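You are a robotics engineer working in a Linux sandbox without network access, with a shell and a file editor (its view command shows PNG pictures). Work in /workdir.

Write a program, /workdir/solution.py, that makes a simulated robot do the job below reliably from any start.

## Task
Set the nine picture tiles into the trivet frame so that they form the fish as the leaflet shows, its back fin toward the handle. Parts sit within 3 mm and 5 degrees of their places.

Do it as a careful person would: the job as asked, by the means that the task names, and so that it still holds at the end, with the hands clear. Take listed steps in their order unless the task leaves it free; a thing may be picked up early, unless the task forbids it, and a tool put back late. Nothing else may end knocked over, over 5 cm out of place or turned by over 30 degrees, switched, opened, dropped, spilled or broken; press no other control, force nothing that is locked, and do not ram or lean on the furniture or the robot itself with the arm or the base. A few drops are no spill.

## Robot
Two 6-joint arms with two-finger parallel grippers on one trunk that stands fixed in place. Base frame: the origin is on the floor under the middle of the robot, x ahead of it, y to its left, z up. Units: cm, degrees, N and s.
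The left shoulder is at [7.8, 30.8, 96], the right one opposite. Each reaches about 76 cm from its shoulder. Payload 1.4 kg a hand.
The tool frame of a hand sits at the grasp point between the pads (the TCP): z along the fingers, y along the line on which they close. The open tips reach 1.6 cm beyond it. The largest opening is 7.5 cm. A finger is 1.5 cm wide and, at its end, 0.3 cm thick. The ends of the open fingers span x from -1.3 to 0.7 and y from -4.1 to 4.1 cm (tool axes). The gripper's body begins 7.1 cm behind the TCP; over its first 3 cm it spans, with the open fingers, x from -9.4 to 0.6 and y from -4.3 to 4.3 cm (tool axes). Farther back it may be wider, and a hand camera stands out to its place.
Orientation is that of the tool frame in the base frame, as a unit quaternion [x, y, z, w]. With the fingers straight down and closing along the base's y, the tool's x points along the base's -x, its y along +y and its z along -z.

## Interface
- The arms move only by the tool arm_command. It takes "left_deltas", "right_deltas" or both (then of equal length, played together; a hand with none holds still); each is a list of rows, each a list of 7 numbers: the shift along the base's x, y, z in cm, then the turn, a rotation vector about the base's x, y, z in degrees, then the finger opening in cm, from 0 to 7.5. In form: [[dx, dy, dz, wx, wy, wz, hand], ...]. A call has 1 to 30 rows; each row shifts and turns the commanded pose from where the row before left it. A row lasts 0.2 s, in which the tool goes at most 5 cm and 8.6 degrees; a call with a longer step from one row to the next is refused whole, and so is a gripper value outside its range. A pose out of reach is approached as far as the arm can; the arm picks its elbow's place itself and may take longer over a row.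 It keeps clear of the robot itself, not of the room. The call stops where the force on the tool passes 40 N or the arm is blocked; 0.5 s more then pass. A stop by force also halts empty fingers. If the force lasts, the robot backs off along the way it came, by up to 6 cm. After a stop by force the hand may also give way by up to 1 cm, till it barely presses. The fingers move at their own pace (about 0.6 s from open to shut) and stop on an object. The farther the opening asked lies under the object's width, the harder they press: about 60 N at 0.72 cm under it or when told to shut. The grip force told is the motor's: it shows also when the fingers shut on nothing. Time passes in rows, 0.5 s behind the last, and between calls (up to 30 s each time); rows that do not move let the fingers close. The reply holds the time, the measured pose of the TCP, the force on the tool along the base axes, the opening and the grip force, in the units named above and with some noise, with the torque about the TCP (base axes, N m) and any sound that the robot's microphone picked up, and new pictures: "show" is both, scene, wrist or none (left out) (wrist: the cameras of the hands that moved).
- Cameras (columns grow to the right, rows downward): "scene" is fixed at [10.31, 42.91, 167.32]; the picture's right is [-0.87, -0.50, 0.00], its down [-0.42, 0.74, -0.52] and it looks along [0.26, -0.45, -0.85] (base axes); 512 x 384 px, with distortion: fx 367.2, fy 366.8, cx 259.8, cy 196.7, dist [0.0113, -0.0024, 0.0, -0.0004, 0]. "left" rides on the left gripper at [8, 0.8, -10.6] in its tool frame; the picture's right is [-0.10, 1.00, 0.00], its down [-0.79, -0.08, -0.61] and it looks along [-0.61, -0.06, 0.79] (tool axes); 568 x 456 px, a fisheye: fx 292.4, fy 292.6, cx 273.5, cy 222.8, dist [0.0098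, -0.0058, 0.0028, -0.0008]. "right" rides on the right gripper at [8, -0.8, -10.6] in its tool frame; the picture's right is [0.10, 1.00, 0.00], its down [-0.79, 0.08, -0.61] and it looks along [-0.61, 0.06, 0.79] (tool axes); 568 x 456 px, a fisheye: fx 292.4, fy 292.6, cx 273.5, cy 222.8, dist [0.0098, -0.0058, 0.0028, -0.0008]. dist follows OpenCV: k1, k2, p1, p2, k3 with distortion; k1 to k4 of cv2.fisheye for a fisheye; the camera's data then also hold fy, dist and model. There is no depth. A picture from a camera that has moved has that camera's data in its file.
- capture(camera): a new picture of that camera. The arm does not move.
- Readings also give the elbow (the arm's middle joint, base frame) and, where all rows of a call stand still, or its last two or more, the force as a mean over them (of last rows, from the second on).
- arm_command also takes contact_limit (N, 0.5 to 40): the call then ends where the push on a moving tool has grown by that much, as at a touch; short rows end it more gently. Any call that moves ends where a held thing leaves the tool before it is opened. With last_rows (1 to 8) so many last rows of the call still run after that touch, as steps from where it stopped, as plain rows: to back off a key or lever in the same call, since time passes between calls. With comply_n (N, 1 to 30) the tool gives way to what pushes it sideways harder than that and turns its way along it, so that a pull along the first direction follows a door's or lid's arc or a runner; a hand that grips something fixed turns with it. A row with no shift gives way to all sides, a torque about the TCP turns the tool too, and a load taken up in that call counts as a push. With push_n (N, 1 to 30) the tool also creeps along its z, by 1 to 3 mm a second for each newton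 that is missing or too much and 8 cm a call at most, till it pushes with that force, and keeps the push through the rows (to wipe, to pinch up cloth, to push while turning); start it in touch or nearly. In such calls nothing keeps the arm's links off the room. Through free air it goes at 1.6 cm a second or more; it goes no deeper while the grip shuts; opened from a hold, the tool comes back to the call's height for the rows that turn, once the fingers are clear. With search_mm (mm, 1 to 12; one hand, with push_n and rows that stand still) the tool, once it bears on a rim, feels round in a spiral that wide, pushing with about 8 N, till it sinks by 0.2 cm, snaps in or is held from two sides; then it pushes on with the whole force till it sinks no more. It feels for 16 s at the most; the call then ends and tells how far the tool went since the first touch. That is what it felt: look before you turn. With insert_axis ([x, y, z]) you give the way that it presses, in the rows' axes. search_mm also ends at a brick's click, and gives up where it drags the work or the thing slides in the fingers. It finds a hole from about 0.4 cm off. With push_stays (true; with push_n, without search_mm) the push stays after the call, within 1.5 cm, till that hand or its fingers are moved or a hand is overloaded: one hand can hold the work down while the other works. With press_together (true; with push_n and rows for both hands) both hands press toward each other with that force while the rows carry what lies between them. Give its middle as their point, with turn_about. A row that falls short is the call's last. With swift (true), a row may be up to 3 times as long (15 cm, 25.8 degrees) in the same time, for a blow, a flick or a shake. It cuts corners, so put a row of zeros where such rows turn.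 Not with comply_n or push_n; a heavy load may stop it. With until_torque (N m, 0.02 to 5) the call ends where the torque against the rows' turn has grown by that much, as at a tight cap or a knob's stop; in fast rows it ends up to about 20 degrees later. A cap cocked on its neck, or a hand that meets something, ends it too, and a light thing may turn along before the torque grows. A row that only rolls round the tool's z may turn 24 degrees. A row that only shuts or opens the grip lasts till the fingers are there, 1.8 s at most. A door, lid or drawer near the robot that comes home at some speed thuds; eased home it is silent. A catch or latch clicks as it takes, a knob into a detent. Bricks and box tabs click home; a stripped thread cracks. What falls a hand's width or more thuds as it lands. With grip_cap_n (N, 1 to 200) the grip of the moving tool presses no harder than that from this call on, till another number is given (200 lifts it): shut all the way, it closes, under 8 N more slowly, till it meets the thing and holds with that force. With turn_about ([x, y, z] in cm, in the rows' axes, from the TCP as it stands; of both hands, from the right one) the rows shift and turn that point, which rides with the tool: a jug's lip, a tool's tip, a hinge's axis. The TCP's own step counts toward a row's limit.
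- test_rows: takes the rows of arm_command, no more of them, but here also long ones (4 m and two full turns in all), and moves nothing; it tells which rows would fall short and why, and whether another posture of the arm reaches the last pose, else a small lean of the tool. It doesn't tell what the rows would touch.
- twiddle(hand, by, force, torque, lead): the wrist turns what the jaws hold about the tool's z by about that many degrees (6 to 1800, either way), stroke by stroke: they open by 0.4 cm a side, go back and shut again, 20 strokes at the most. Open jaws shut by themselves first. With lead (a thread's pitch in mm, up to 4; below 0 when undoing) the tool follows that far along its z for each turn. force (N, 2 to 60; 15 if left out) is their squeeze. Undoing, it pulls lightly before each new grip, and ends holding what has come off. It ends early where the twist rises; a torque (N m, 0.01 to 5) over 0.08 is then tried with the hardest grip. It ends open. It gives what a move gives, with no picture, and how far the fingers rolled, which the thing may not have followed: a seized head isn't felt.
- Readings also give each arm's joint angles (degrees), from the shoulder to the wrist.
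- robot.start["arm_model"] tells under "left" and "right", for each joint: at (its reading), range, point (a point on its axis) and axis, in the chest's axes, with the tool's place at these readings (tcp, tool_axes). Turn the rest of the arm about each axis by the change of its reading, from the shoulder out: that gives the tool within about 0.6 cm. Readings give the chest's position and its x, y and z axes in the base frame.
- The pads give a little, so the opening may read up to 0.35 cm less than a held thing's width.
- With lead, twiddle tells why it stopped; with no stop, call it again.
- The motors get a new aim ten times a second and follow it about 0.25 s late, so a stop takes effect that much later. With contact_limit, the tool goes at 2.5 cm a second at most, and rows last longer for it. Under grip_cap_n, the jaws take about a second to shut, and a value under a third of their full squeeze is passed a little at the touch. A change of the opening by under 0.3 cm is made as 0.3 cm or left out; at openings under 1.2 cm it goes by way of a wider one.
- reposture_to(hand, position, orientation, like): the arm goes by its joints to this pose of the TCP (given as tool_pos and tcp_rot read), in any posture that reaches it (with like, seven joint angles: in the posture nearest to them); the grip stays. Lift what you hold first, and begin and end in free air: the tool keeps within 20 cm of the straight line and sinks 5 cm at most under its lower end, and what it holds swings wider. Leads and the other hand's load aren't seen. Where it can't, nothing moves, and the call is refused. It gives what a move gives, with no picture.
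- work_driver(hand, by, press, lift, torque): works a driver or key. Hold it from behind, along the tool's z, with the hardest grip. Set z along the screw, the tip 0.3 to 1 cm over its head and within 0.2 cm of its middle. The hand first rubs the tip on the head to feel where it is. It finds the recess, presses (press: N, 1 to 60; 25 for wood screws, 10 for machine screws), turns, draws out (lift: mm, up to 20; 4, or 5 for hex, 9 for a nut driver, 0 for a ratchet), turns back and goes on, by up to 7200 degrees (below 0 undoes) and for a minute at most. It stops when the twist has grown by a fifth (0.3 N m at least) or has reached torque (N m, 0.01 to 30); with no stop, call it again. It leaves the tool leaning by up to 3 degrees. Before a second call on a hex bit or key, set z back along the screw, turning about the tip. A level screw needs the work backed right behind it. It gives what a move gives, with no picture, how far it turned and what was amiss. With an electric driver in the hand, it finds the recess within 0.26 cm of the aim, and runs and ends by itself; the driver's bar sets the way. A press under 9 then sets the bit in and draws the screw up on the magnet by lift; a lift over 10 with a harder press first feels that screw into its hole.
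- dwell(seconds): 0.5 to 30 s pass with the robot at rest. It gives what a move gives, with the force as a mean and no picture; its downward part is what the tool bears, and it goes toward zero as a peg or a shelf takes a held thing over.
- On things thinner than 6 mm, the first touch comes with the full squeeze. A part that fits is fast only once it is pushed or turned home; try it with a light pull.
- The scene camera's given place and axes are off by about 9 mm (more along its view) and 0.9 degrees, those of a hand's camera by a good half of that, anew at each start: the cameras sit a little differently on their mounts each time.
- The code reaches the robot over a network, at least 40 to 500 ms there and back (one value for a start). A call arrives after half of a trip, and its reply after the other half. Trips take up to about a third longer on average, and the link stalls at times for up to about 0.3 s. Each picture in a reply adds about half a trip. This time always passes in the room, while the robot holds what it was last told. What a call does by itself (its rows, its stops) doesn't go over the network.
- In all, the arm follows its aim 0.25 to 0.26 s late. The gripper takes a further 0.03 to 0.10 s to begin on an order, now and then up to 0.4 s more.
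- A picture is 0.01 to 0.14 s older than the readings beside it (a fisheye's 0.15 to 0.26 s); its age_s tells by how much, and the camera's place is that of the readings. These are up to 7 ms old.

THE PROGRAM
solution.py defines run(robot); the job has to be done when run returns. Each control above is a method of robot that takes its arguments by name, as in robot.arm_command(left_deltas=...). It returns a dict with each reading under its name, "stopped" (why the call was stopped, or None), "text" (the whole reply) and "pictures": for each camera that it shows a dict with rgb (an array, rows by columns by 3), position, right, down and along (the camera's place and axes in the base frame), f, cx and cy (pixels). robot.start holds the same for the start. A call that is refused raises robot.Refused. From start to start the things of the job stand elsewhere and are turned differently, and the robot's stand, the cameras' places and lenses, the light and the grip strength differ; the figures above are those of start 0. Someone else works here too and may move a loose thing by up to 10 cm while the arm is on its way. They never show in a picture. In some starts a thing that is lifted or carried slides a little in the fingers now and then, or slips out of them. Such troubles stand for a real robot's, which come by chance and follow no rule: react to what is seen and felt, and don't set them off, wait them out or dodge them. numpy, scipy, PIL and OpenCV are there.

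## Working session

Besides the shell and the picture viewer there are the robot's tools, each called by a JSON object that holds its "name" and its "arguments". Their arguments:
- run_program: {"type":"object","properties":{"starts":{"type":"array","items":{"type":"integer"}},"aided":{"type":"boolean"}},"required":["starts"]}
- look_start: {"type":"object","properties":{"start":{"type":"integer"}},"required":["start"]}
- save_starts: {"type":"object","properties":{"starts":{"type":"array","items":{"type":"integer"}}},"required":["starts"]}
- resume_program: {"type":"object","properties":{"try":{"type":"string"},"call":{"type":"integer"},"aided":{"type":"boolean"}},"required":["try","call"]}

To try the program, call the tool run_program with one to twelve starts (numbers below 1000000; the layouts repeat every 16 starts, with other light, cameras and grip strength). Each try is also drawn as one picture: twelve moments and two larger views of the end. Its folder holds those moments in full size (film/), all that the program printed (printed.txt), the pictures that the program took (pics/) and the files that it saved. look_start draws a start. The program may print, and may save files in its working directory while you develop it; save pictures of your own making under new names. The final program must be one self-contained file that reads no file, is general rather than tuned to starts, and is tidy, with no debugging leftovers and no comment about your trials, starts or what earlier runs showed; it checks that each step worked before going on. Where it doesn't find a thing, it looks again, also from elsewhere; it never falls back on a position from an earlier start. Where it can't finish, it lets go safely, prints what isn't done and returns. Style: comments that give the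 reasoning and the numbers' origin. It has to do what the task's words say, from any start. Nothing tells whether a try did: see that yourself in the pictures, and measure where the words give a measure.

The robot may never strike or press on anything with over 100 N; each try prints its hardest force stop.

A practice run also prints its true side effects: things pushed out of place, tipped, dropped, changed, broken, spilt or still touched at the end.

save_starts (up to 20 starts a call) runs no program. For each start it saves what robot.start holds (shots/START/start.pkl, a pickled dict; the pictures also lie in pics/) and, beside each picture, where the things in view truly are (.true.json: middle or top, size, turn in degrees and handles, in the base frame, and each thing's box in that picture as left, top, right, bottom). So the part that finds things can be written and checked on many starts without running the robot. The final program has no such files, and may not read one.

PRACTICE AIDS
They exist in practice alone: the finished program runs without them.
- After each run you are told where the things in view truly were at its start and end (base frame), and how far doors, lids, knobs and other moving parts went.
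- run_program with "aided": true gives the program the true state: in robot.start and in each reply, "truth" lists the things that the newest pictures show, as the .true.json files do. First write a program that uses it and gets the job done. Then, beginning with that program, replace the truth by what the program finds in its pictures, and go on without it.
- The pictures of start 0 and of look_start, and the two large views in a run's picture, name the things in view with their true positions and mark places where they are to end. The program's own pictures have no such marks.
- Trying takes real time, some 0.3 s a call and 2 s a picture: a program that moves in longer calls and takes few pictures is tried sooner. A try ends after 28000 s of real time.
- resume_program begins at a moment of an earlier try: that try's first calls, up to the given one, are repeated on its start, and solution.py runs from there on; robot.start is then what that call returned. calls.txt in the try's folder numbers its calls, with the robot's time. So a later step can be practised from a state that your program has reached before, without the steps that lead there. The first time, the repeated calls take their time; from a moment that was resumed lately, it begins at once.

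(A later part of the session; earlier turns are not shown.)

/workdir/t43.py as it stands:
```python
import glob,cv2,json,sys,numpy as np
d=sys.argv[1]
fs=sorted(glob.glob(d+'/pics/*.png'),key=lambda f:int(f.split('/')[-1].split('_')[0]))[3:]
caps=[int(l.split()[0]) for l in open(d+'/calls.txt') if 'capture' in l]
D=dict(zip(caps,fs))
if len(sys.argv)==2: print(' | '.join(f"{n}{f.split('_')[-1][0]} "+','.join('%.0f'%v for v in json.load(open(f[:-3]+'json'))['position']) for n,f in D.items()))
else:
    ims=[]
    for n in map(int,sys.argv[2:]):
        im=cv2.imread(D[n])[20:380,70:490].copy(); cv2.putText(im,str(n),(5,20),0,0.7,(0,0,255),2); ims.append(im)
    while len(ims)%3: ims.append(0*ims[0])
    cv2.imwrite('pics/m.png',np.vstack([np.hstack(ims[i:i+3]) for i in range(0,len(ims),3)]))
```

{"name": "run_program", "arguments": {"starts": [830,831,832,833,836,837,838,839]}}

```text
start 830: the program ran to its end; ended at 458 s after 353 calls; force stops 0; side effects: none; picture: runs/064_start830/film.png
truly, at the start (base frame, cm): teal picture tile middle [31.8, -11.7, 75.7], turned 31.0 degrees; yellow picture tile middle [49.5, 22.3, 75.7], turned 148.0 degrees; blue picture tile middle [34.5, 23.8, 75.7], turned -121.0 degrees; pink picture tile middle [27.2, 3.3, 75.7], turned 88.0 degrees; orange picture tile middle [29.3, 37.9, 75.7], turned -118.0 degrees; green picture tile middle [52.4, -11.0, 75.7], turned -103.0 degrees; purple picture tile middle [26.5, 11.7, 75.7], turned -35.0 degrees; red picture tile middle [59.6, 28.6, 75.7], turned -81.0 degrees; grey picture tile middle [38.3, -22.2, 75.7], turned -21.0 degrees; trivet frame middle [42.8, 7.0, 75.8], turned -90.0 degrees; leaflet middle [70.5, 1.3, 88.3], turned -94.0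 degrees
truly, at the end (base frame, cm): teal picture tile middle [46.2, 12.2, 76.7], turned -90.0 degrees; yellow picture tile middle [46.2, 7.0, 76.7], turned -90.0 degrees; blue picture tile middle [46.2, 1.9, 76.7], turned -90.0 degrees; pink picture tile middle [41.0, 12.2, 76.7], turned -90.0 degrees; orange picture tile middle [41.0, 7.0, 76.7], turned -90.0 degrees; green picture tile middle [41.0, 1.9, 76.7], turned -90.0 degrees; purple picture tile middle [35.8, 12.2, 76.7], turned -90.0 degrees; red picture tile middle [35.8, 7.0, 76.7], turned -90.0 degrees; grey picture tile middle [35.8, 1.9, 76.7], turned -90.0 degrees; mould yoke middle [36.5, 62.0, 77.3], turned 0.0 degrees; mould yoke middle [43.0, 62.0, 77.3], turned 0.0 degrees; plaster mould half middle [52.1, 62.0, 80.2], turned 90.0 degrees; clamp bar middle [29.0, 80.0, 75.8], turned -90.0 degrees
truly, parts that move: spares box back clip turns from 0 (shut) to 120 (open) degrees: 0 at the start, 0 to 0 on the way, 0 at the end
All nine tiles are seated.

start 831: the program ran to its end; ended at 508 s after 438 calls; force stops 0; side effects: none; picture: runs/064_start831/film.png
truly, at the start (base frame, cm): teal picture tile middle [43.3, -30.8, 75.7], turned 130.0 degrees; yellow picture tile middle [57.2, 16.4, 75.7], turned 51.0 degrees; blue picture tile middle [37.4, 11.7, 75.7], turned -99.0 degrees; pink picture tile middle [42.7, -17.1, 75.7], turned 97.0 degrees; orange picture tile middle [36.1, 22.6, 75.7], turned -15.0 degrees; green picture tile middle [60.0, -16.7, 75.7], turned 175.0 degrees; purple picture tile middle [31.9, -25.9, 75.7], turned -99.0 degrees; red picture tile middle [45.7, 30.8, 75.7], turned 86.0 degrees; grey picture tile middle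 [58.6, -27.2, 75.7], turned -105.0 degrees; mould yoke middle [41.5, 52.0, 77.3], turned 0.0 degrees; mould yoke middle [48.0, 52.0, 77.3], turned 0.0 degrees; trivet frame middle [47.8, -3.0, 75.8], turned -90.0 degrees; plaster mould half middle [57.1, 52.0, 80.2], turned 90.0 degrees; clamp bar middle [34.0, 70.0, 75.8], turned -90.0 degrees
truly, at the end (base frame, cm): teal picture tile middle [51.2, 2.2, 76.7], turned -90.0 degrees; yellow picture tile middle [51.2, -3.0, 76.7], turned -90.0 degrees; blue picture tile middle [51.2, -8.2, 76.7], turned -90.0 degrees; pink picture tile middle [46.0, 2.2, 76.7], turned -90.0 degrees; orange picture tile middle [45.9, -3.0, 76.7], turned -90.0 degrees; green picture tile middle [46.1, -8.2, 76.7], turned -90.0 degrees; purple picture tile middle [40.9, 2.2, 76.7], turned -90.0 degrees; red picture tile middle [40.8, -3.0, 76.7], turned -90.0 degrees; grey picture tile middle [40.8, -8.1, 76.7], turned -90.0 degrees; mould yoke middle [41.5, 52.0, 77.3], turned 0.0 degrees; mould yoke middle [48.0, 52.0, 77.3], turned 0.0 degrees; clamp bar middle [34.0, 70.0, 75.8], turned -90.0 degrees; plaster mould half middle [57.1, 52.0, 80.2], turned 90.0 degrees
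truly, parts that move: spares box back clip turns from 0 (shut) to 120 (open) degrees: 0 at the start, 0 to 0 on the way, 0 at the end
Setting the yellow tile: the right hand was stopped: stopped in row 7 (right hand): the held thing left the tool; the commanded pose is now the measured one.
Setting the grey tile: the right hand was stopped: stopped in row 2 (right hand): the held thing left the tool; the commanded pose is now the measured one.
All nine tiles are seated.

start 832: the program ran to its end; ended at 592 s after 484 calls; force stops 0; side effects: none; picture: runs/064_start832/film.png
truly, at the start (base frame, cm): teal picture tile middle [56.1, -22.5, 75.7], turned -172.0 degrees; yellow picture tile middle [54.9, 6.4, 75.7], turned -72.0 degrees; blue picture tile middle [68.8, 10.1, 75.7], turned -88.0 degrees; pink picture tile middle [41.9, -28.4, 75.7], turned 59.0 degrees; orange picture tile middle [53.8, 17.8, 75.7], turned 157.0 degrees; green picture tile middle [54.8, -41.8, 75.7], turned -77.0 degrees; purple picture tile middle [32.4, -20.7, 75.7], turned 77.0 degrees; red picture tile middle [51.0, 30.2, 75.7], turned -61.0 degrees; grey picture tile middle [45.3, -37.8, 75.7], turned 55.0 degrees; mould yoke middle [41.5, 47.0, 77.3], turned 0.0 degrees; mould yoke middle [48.0, 47.0, 77.3], turned 0.0 degrees; trivet frame middle [47.8, -8.0, 75.8], turned -90.0 degrees; clamp bar middle [34.0, 65.0, 75.8], turned -90.0 degrees; plaster mould half middle [57.1, 47.0, 80.2], turned 90.0 degrees; leaflet middle [75.5, -19.2, 88.3], turned -83.0 degrees
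truly, at the end (base frame, cm): teal picture tile middle [51.2, -2.8, 76.7], turned -90.0 degrees; yellow picture tile middle [51.2, -8.0, 76.7], turned -90.0 degrees; blue picture tile middle [51.2, -13.2, 76.7], turned -90.0 degrees; pink picture tile middle [46.0, -2.8, 76.7], turned -90.0 degrees; orange picture tile middle [45.9, -7.9, 76.7], turned -90.0 degrees; green picture tile middle [46.0, -13.1, 76.7], turned -90.0 degrees; purple picture tile middle [40.7, -2.8, 76.7], turned -90.0 degrees; red picture tile middle [40.8, -8.0, 76.7], turned -89.0 degrees; grey picture tile middle [40.8, -13.2, 76.7], turned -90.0 degrees; clamp bar middle [34.0, 65.0, 75.8], turned -90.0 degrees; plaster mould half middle [57.1, 47.0, 80.2], turned 90.0 degrees
truly, parts that move: spares box back clip turns from 0 (shut) to 120 (open) degrees: 0 at the start, 0 to 0 on the way, 0 at the end
All nine tiles are seated.

start 833: the program ran to its end; ended at 495 s after 383 calls; force stops 0; side effects: none; picture: runs/064_start833/film.png
truly, at the start (base frame, cm): teal picture tile middle [39.3, -37.0, 75.7], turned 119.0 degrees; yellow picture tile middle [50.4, 12.3, 75.7], turned -48.0 degrees; blue picture tile middle [47.7, 21.2, 75.7], turned -1.0 degrees; pink picture tile middle [51.8, -17.2, 75.7], turned 75.0 degrees; orange picture tile middle [35.1, 20.4, 75.7], turned 173.0 degrees; green picture tile middle [49.6, -29.6, 75.7], turned -78.0 degrees; purple picture tile middle [43.3, -18.0, 75.7], turned -15.0 degrees; red picture tile middle [33.1, 10.7, 75.7], turned 81.0 degrees; grey picture tile middle [34.3, -28.4, 75.7], turned -124.0 degrees; trivet frame middle [42.8, -3.0, 75.8], turned -90.0 degrees; leaflet middle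 [70.1, -11.5, 88.3], turned -98.0 degrees
truly, at the end (base frame, cm): teal picture tile middle [46.2, 2.2, 76.7], turned -90.0 degrees; yellow picture tile middle [46.2, -3.0, 76.7], turned -91.0 degrees; blue picture tile middle [46.2, -8.2, 76.7], turned -90.0 degrees; pink picture tile middle [41.0, 2.2, 76.7], turned -90.0 degrees; orange picture tile middle [41.0, -3.0, 76.7], turned -90.0 degrees; green picture tile middle [41.0, -8.3, 76.7], turned -90.0 degrees; purple picture tile middle [35.8, 2.2, 76.7], turned -90.0 degrees; red picture tile middle [35.8, -3.0, 76.7], turned -90.0 degrees; grey picture tile middle [35.8, -8.2, 76.7], turned -90.0 degrees; plaster mould half middle [52.1, 52.0, 80.2], turned 90.0 degrees
truly, parts that move: spares box back clip turns from 0 (shut) to 120 (open) degrees: 0 at the start, 0 to 0 on the way, 0 at the end
All nine tiles are seated.

start 836: the program ran to its end; ended at 530 s after 417 calls; force stops 0; side effects: none; picture: runs/064_start836/film.png
truly, at the start (base frame, cm): teal picture tile middle [51.1, -17.2, 75.7], turned 0.0 degrees; yellow picture tile middle [47.8, 31.3, 75.7], turned -24.0 degrees; blue picture tile middle [21.8, 27.2, 75.7], turned -44.0 degrees; pink picture tile middle [34.2, -17.0, 75.7], turned -106.0 degrees; orange picture tile middle [36.9, 27.7, 75.7], turned -170.0 degrees; green picture tile middle [46.3, -6.1, 75.7], turned 82.0 degrees; purple picture tile middle [23.5, -10.2, 75.7], turned -98.0 degrees; red picture tile middle [43.3, 39.5, 75.7], turned -161.0 degrees; grey picture tile middle [31.6, -2.8, 75.7], turned -9.0 degrees; trivet frame middle [37.8, 12.0, 75.8], turned -90.0 degrees; leaflet middle [63.6, 12.3, 88.3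], turned -87.0 degrees
truly, at the end (base frame, cm): teal picture tile middle [41.1, 17.2, 76.7], turned -90.0 degrees; yellow picture tile middle [41.1, 12.1, 76.7], turned -90.0 degrees; blue picture tile middle [41.1, 6.8, 76.7], turned -90.0 degrees; pink picture tile middle [36.0, 17.2, 76.7], turned -90.0 degrees; orange picture tile middle [36.0, 12.0, 76.7], turned -90.0 degrees; green picture tile middle [36.0, 6.8, 76.7], turned -90.0 degrees; purple picture tile middle [30.8, 17.2, 76.7], turned -90.0 degrees; red picture tile middle [30.8, 12.0, 76.7], turned -90.0 degrees; grey picture tile middle [30.8, 6.8, 76.7], turned -90.0 degrees; trivet frame middle [37.8, 12.0, 75.8], turned -90.0 degrees
truly, parts that move: spares box back clip turns from 0 (shut) to 120 (open) degrees: 0 at the start, 0 to 0 on the way, 0 at the end
Setting the teal tile: the left hand was stopped: stopped in row 2 (left hand): the held thing left the tool; the commanded pose is now the measured one.
All nine tiles are seated.

start 837: the program ran to its end; ended at 507 s after 455 calls; force stops 0; side effects: none; picture: runs/064_start837/film.png
truly, at the start (base frame, cm): teal picture tile middle [59.1, -26.3, 75.7], turned -43.0 degrees; yellow picture tile middle [56.1, 25.7, 75.7], turned -36.0 degrees; blue picture tile middle [44.4, 34.9, 75.7], turned -32.0 degrees; pink picture tile middle [38.8, -14.6, 75.7], turned 150.0 degrees; orange picture tile middle [31.1, 9.0, 75.7], turned -83.0 degrees; green picture tile middle [58.3, -18.0, 75.7], turned 112.0 degrees; purple picture tile middle [32.6, -4.3, 75.7], turned -88.0 degrees; red picture tile middle [48.0, 21.5, 75.7], turned 90.0 degrees; grey picture tile middle [44.5, -32.8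, 75.7], turned -103.0 degrees; trivet frame middle [47.8, 2.0, 75.8], turned -90.0 degrees
truly, at the end (base frame, cm): teal picture tile middle [51.3, 7.2, 76.7], turned -90.0 degrees; yellow picture tile middle [51.2, 2.0, 76.7], turned -90.0 degrees; blue picture tile middle [51.2, -3.2, 76.7], turned -90.0 degrees; pink picture tile middle [46.0, 7.2, 76.7], turned -91.0 degrees; orange picture tile middle [46.0, 1.9, 76.7], turned -90.0 degrees; green picture tile middle [46.0, -3.3, 76.7], turned -90.0 degrees; purple picture tile middle [40.8, 7.2, 76.7], turned -90.0 degrees; red picture tile middle [40.8, 2.0, 76.7], turned -91.0 degrees; grey picture tile middle [40.8, -3.2, 76.7], turned -90.0 degrees; mould yoke middle [41.5, 57.0, 77.3], turned 0.0 degrees; mould yoke middle [48.0, 57.0, 77.3], turned 0.0 degrees; clamp bar middle [34.0, 75.0, 75.8], turned -90.0 degrees; plaster mould half middle [57.1, 57.0, 80.2], turned 90.0 degrees
truly, parts that move: spares box back clip turns from 0 (shut) to 120 (open) degrees: 0 at the start, 0 to 0 on the way, 0 at the end
All nine tiles are seated.

start 838: the program ran to its end; ended at 591 s after 425 calls; force stops 0; side effects: none; picture: runs/064_start838/film.png
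truly, at the start (base frame, cm): teal picture tile middle [39.9, -24.2, 75.7], turned -74.0 degrees; yellow picture tile middle [59.4, 24.7, 75.7], turned 61.0 degrees; blue picture tile middle [50.3, 25.7, 75.7], turned -171.0 degrees; pink picture tile middle [40.0, -14.6, 75.7], turned 58.0 degrees; orange picture tile middle [44.0, 17.9, 75.7], turned 29.0 degrees; green picture tile middle [61.1, -21.7, 75.7], turned 33.0 degrees; purple picture tile middle [32.2, -14.1, 75.7], turned -13.0 degrees; red picture tile middle [43.2, 32.3, 75.7], turned 81.0 degrees; grey picture tile middle [38.3, -33.6, 75.7], turned -101.0 degrees; trivet frame middle [47.8, 2.0, 75.8], turned -90.0 degrees
truly, at the end (base frame, cm): teal picture tile middle [51.2, 7.2, 76.7], turned -90.0 degrees; yellow picture tile middle [51.2, 2.0, 76.7], turned -90.0 degrees; blue picture tile middle [51.2, -3.2, 76.7], turned -90.0 degrees; pink picture tile middle [46.0, 7.2, 76.7], turned -90.0 degrees; orange picture tile middle [46.0, 2.0, 76.7], turned -90.0 degrees; green picture tile middle [46.1, -3.1, 76.7], turned -90.0 degrees; purple picture tile middle [40.8, 7.2, 76.7], turned -90.0 degrees; red picture tile middle [40.8, 2.0, 76.7], turned -90.0 degrees; grey picture tile middle [40.8, -3.1, 76.7], turned -90.0 degrees; mould yoke middle [41.5, 57.0, 77.3], turned 0.0 degrees; mould yoke middle [48.0, 57.0, 77.3], turned 0.0 degrees; plaster mould half middle [57.1, 57.0, 80.2], turned 90.0 degrees
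truly, parts that move: spares box back clip turns from 0 (shut) to 120 (open) degrees: 0 at the start, 0 to 0 on the way, 0 at the end
All nine tiles are seated.

start 839: the program ran to its end; ended at 567 s after 478 calls; force stops 0; side effects: none; picture: runs/064_start839/film.png
truly, at the start (base frame, cm): teal picture tile middle [44.1, -41.5, 75.7], turned 89.0 degrees; yellow picture tile middle [56.9, 8.3, 75.7], turned -117.0 degrees; blue picture tile middle [43.0, 29.1, 75.7], turned -1.0 degrees; pink picture tile middle [32.7, -13.9, 75.7], turned -71.0 degrees; orange picture tile middle [35.9, 14.5, 75.7], turned 87.0 degrees; green picture tile middle [54.7, -28.8, 75.7], turned 68.0 degrees; purple picture tile middle [36.4, 7.0, 75.7], turned 150.0 degrees; red picture tile middle [45.9, 13.1, 75.7], turned -134.0 degrees; grey picture tile middle [42.7, -26.9, 75.7], turned 104.0 degrees; trivet frame middle [47.8, -8.0, 75.8], turned -90.0 degrees
truly, at the end (base frame, cm): teal picture tile middle [51.2, -2.8, 76.7], turned -90.0 degrees; yellow picture tile middle [51.1, -7.9, 76.7], turned -90.0 degrees; blue picture tile middle [51.2, -13.2, 76.7], turned -90.0 degrees; pink picture tile middle [46.0, -2.8, 76.7], turned -90.0 degrees; orange picture tile middle [46.0, -8.0, 76.7], turned -90.0 degrees; green picture tile middle [46.1, -13.3, 76.7], turned -90.0 degrees; purple picture tile middle [40.9, -2.7, 76.7], turned -90.0 degrees; red picture tile middle [40.8, -8.0, 76.7], turned -90.0 degrees; grey picture tile middle [40.8, -13.2, 76.7], turned -90.0 degrees; mould yoke middle [41.5, 47.0, 77.3], turned 0.0 degrees; clamp bar middle [34.0, 65.0, 75.8], turned -90.0 degrees; mould yoke middle [48.0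, 47.0, 77.3], turned 0.0 degrees; plaster mould half middle [57.1, 47.0, 80.2], turned 90.0 degrees
truly, parts that move: spares box back clip turns from 0 (shut) to 120 (open) degrees: 0 at the start, 0 to 0 on the way, 0 at the end
Setting the orange tile: the right hand was stopped: stopped in row 11 (right hand): the held thing left the tool; the commanded pose is now the measured one.
Setting the orange tile: the right hand was stopped: stopped in row 1 (right hand): the held thing left the tool; the commanded pose is now the measured one.
Setting the green tile: the right hand was stopped: stopped in row 11 (right hand): the held thing left the tool; the commanded pose is now the measured one.
All nine tiles are seated.
```

```bash
cd /workdir && export OMP_NUM_THREADS=1 OPENBLAS_NUM_THREADS=1; python t43.py runs/063_start827 | cut -c1-700
```

```text
5l 19,28,109 | 8l 27,27,105 | 12l 27,19,102 | 16r 19,-28,109 | 19r 27,-27,104 | 22r 27,-19,102 | 26r 24,-24,93 | 30l 30,-7,90 | 33l 29,-7,88 | 37l 29,-7,86 | 43l 46,23,91 | 47l 46,23,89 | 55l 46,23,87 | 59l 32,15,101 | 62l 46,23,90 | 66l 46,23,89 | 71l 46,23,87 | 75l 46,23,87 | 83l 46,23,87 | 89l 46,23,87 | 93l 46,23,90 | 96l 48,31,91 | 100l 48,32,88 | 104l 48,32,86 | 116l 55,17,93 | 120l 55,17,90 | 125l 55,17,88 | 131l 46,15,92 | 134l 46,15,91 | 139l 46,15,89 | 144l 46,15,89 | 148l 46,15,89 | 152l 46,15,92 | 155l 23,47,91 | 159l 24,48,88 | 163l 23,48,86 | 168l 36,2,91 | 171l 37,2,90 | 180l 37,2,89 | 185l 37,2,89 | 189l 37,2,91 | 193r 50,-29,88 | 197r 50,-29,85 | 201r 50,-29,84 | 207r 41,0,8
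```

```bash
cd /workdir && export OMP_NUM_THREADS=1 OPENBLAS_NUM_THREADS=1; python t43.py runs/063_start827 43 47 55 59 62 89; cmp solution.py v/final_063.py && echo same; cat runs/063_start8*/printed.txt runs/064_start8*/printed.txt | sed 's/Setting the [a-z]* tile: //; s/row [0-9]*/row N/; s/left\|right/X/g' | sort | uniq -c; grep -l "held thing" runs/063_start8*/printed.txt runs/064_start8*/printed.txt | wc -l
```

```text
same
     16 All nine tiles are seated.
     15 the X hand was stopped: stopped in row N (X hand): the held thing X the tool; the commanded pose is now the measured one.
      1 the frame is not where it was.
      1 the yellow tile is not where it was.
8
```

View /workdir/pics/m.png

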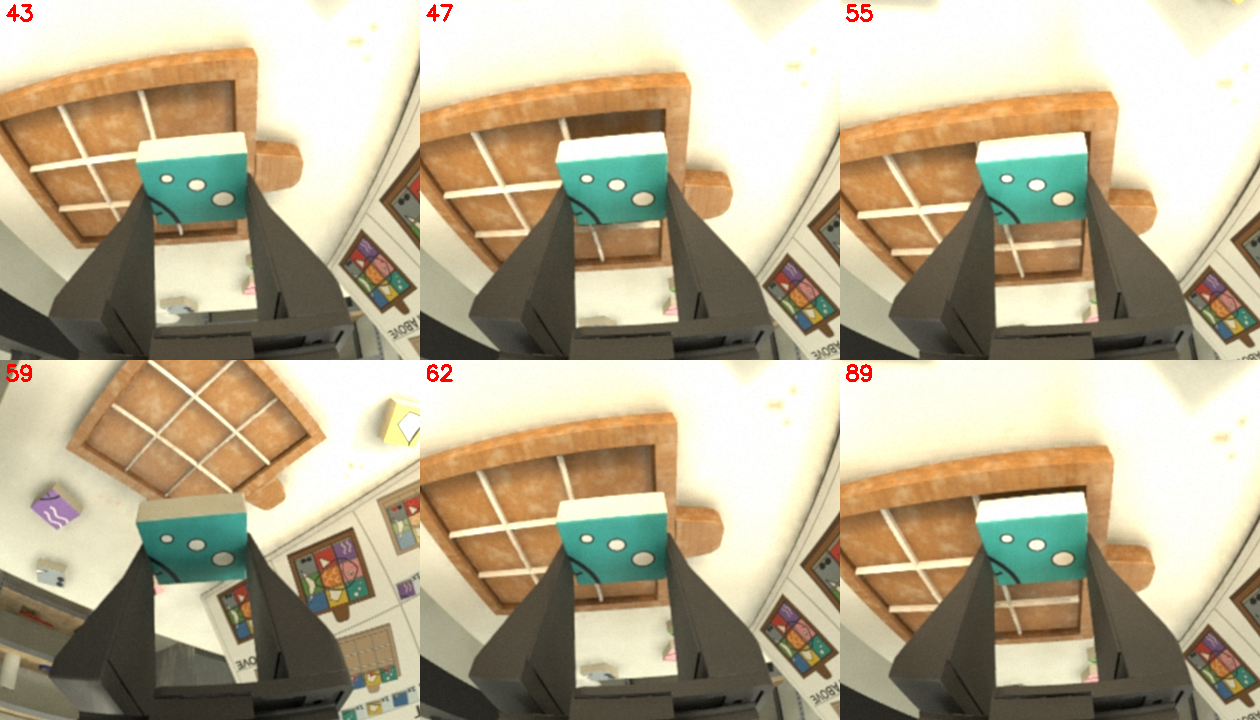

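View /workdir/runs/064_start839/film.png

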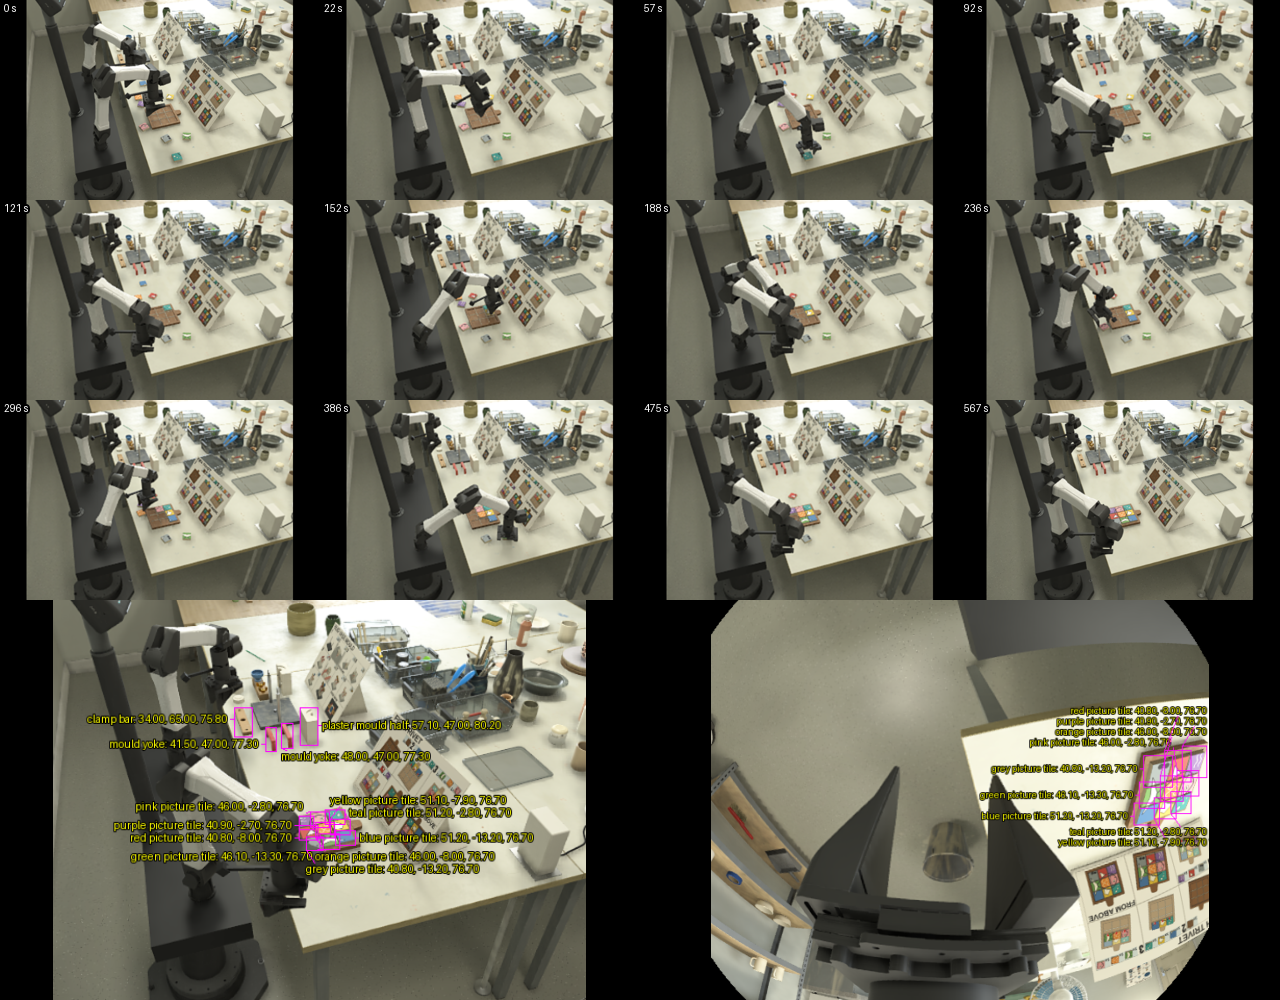

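```bash
cd /workdir && python - <<'E'
import glob,cv2,numpy as np
ims=[]
for d in ('064_start839','063_start824'):
    f=sorted(glob.glob(f'runs/{d}/pics/*.png'),key=lambda f:int(f.split('/')[-1].split('_')[0]))[-1]
    ims.append(cv2.resize(cv2.rotate(cv2.imread(f),cv2.ROTATE_180),None,fx=1.3,fy=1.3))
cv2.imwrite('pics/last.png',np.hstack(ims))
E
cmp solution.py v/final_063.py
```

```text
(no output)
```

View /workdir/pics/last.png

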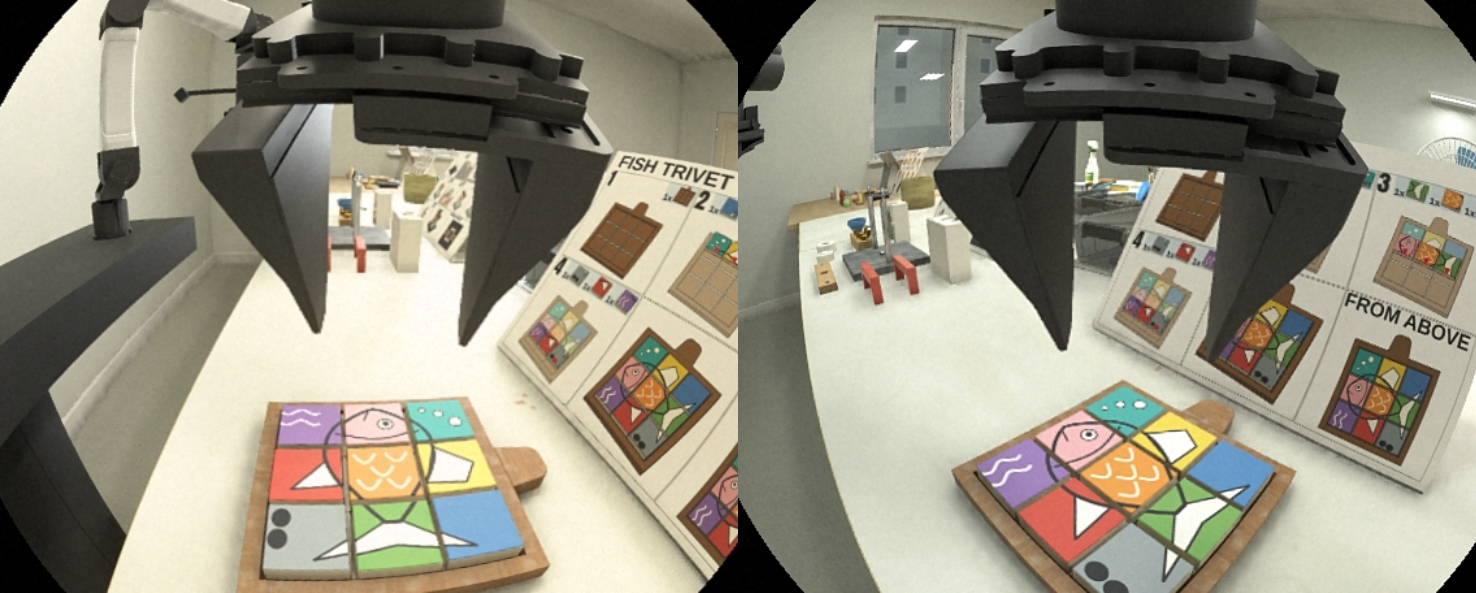

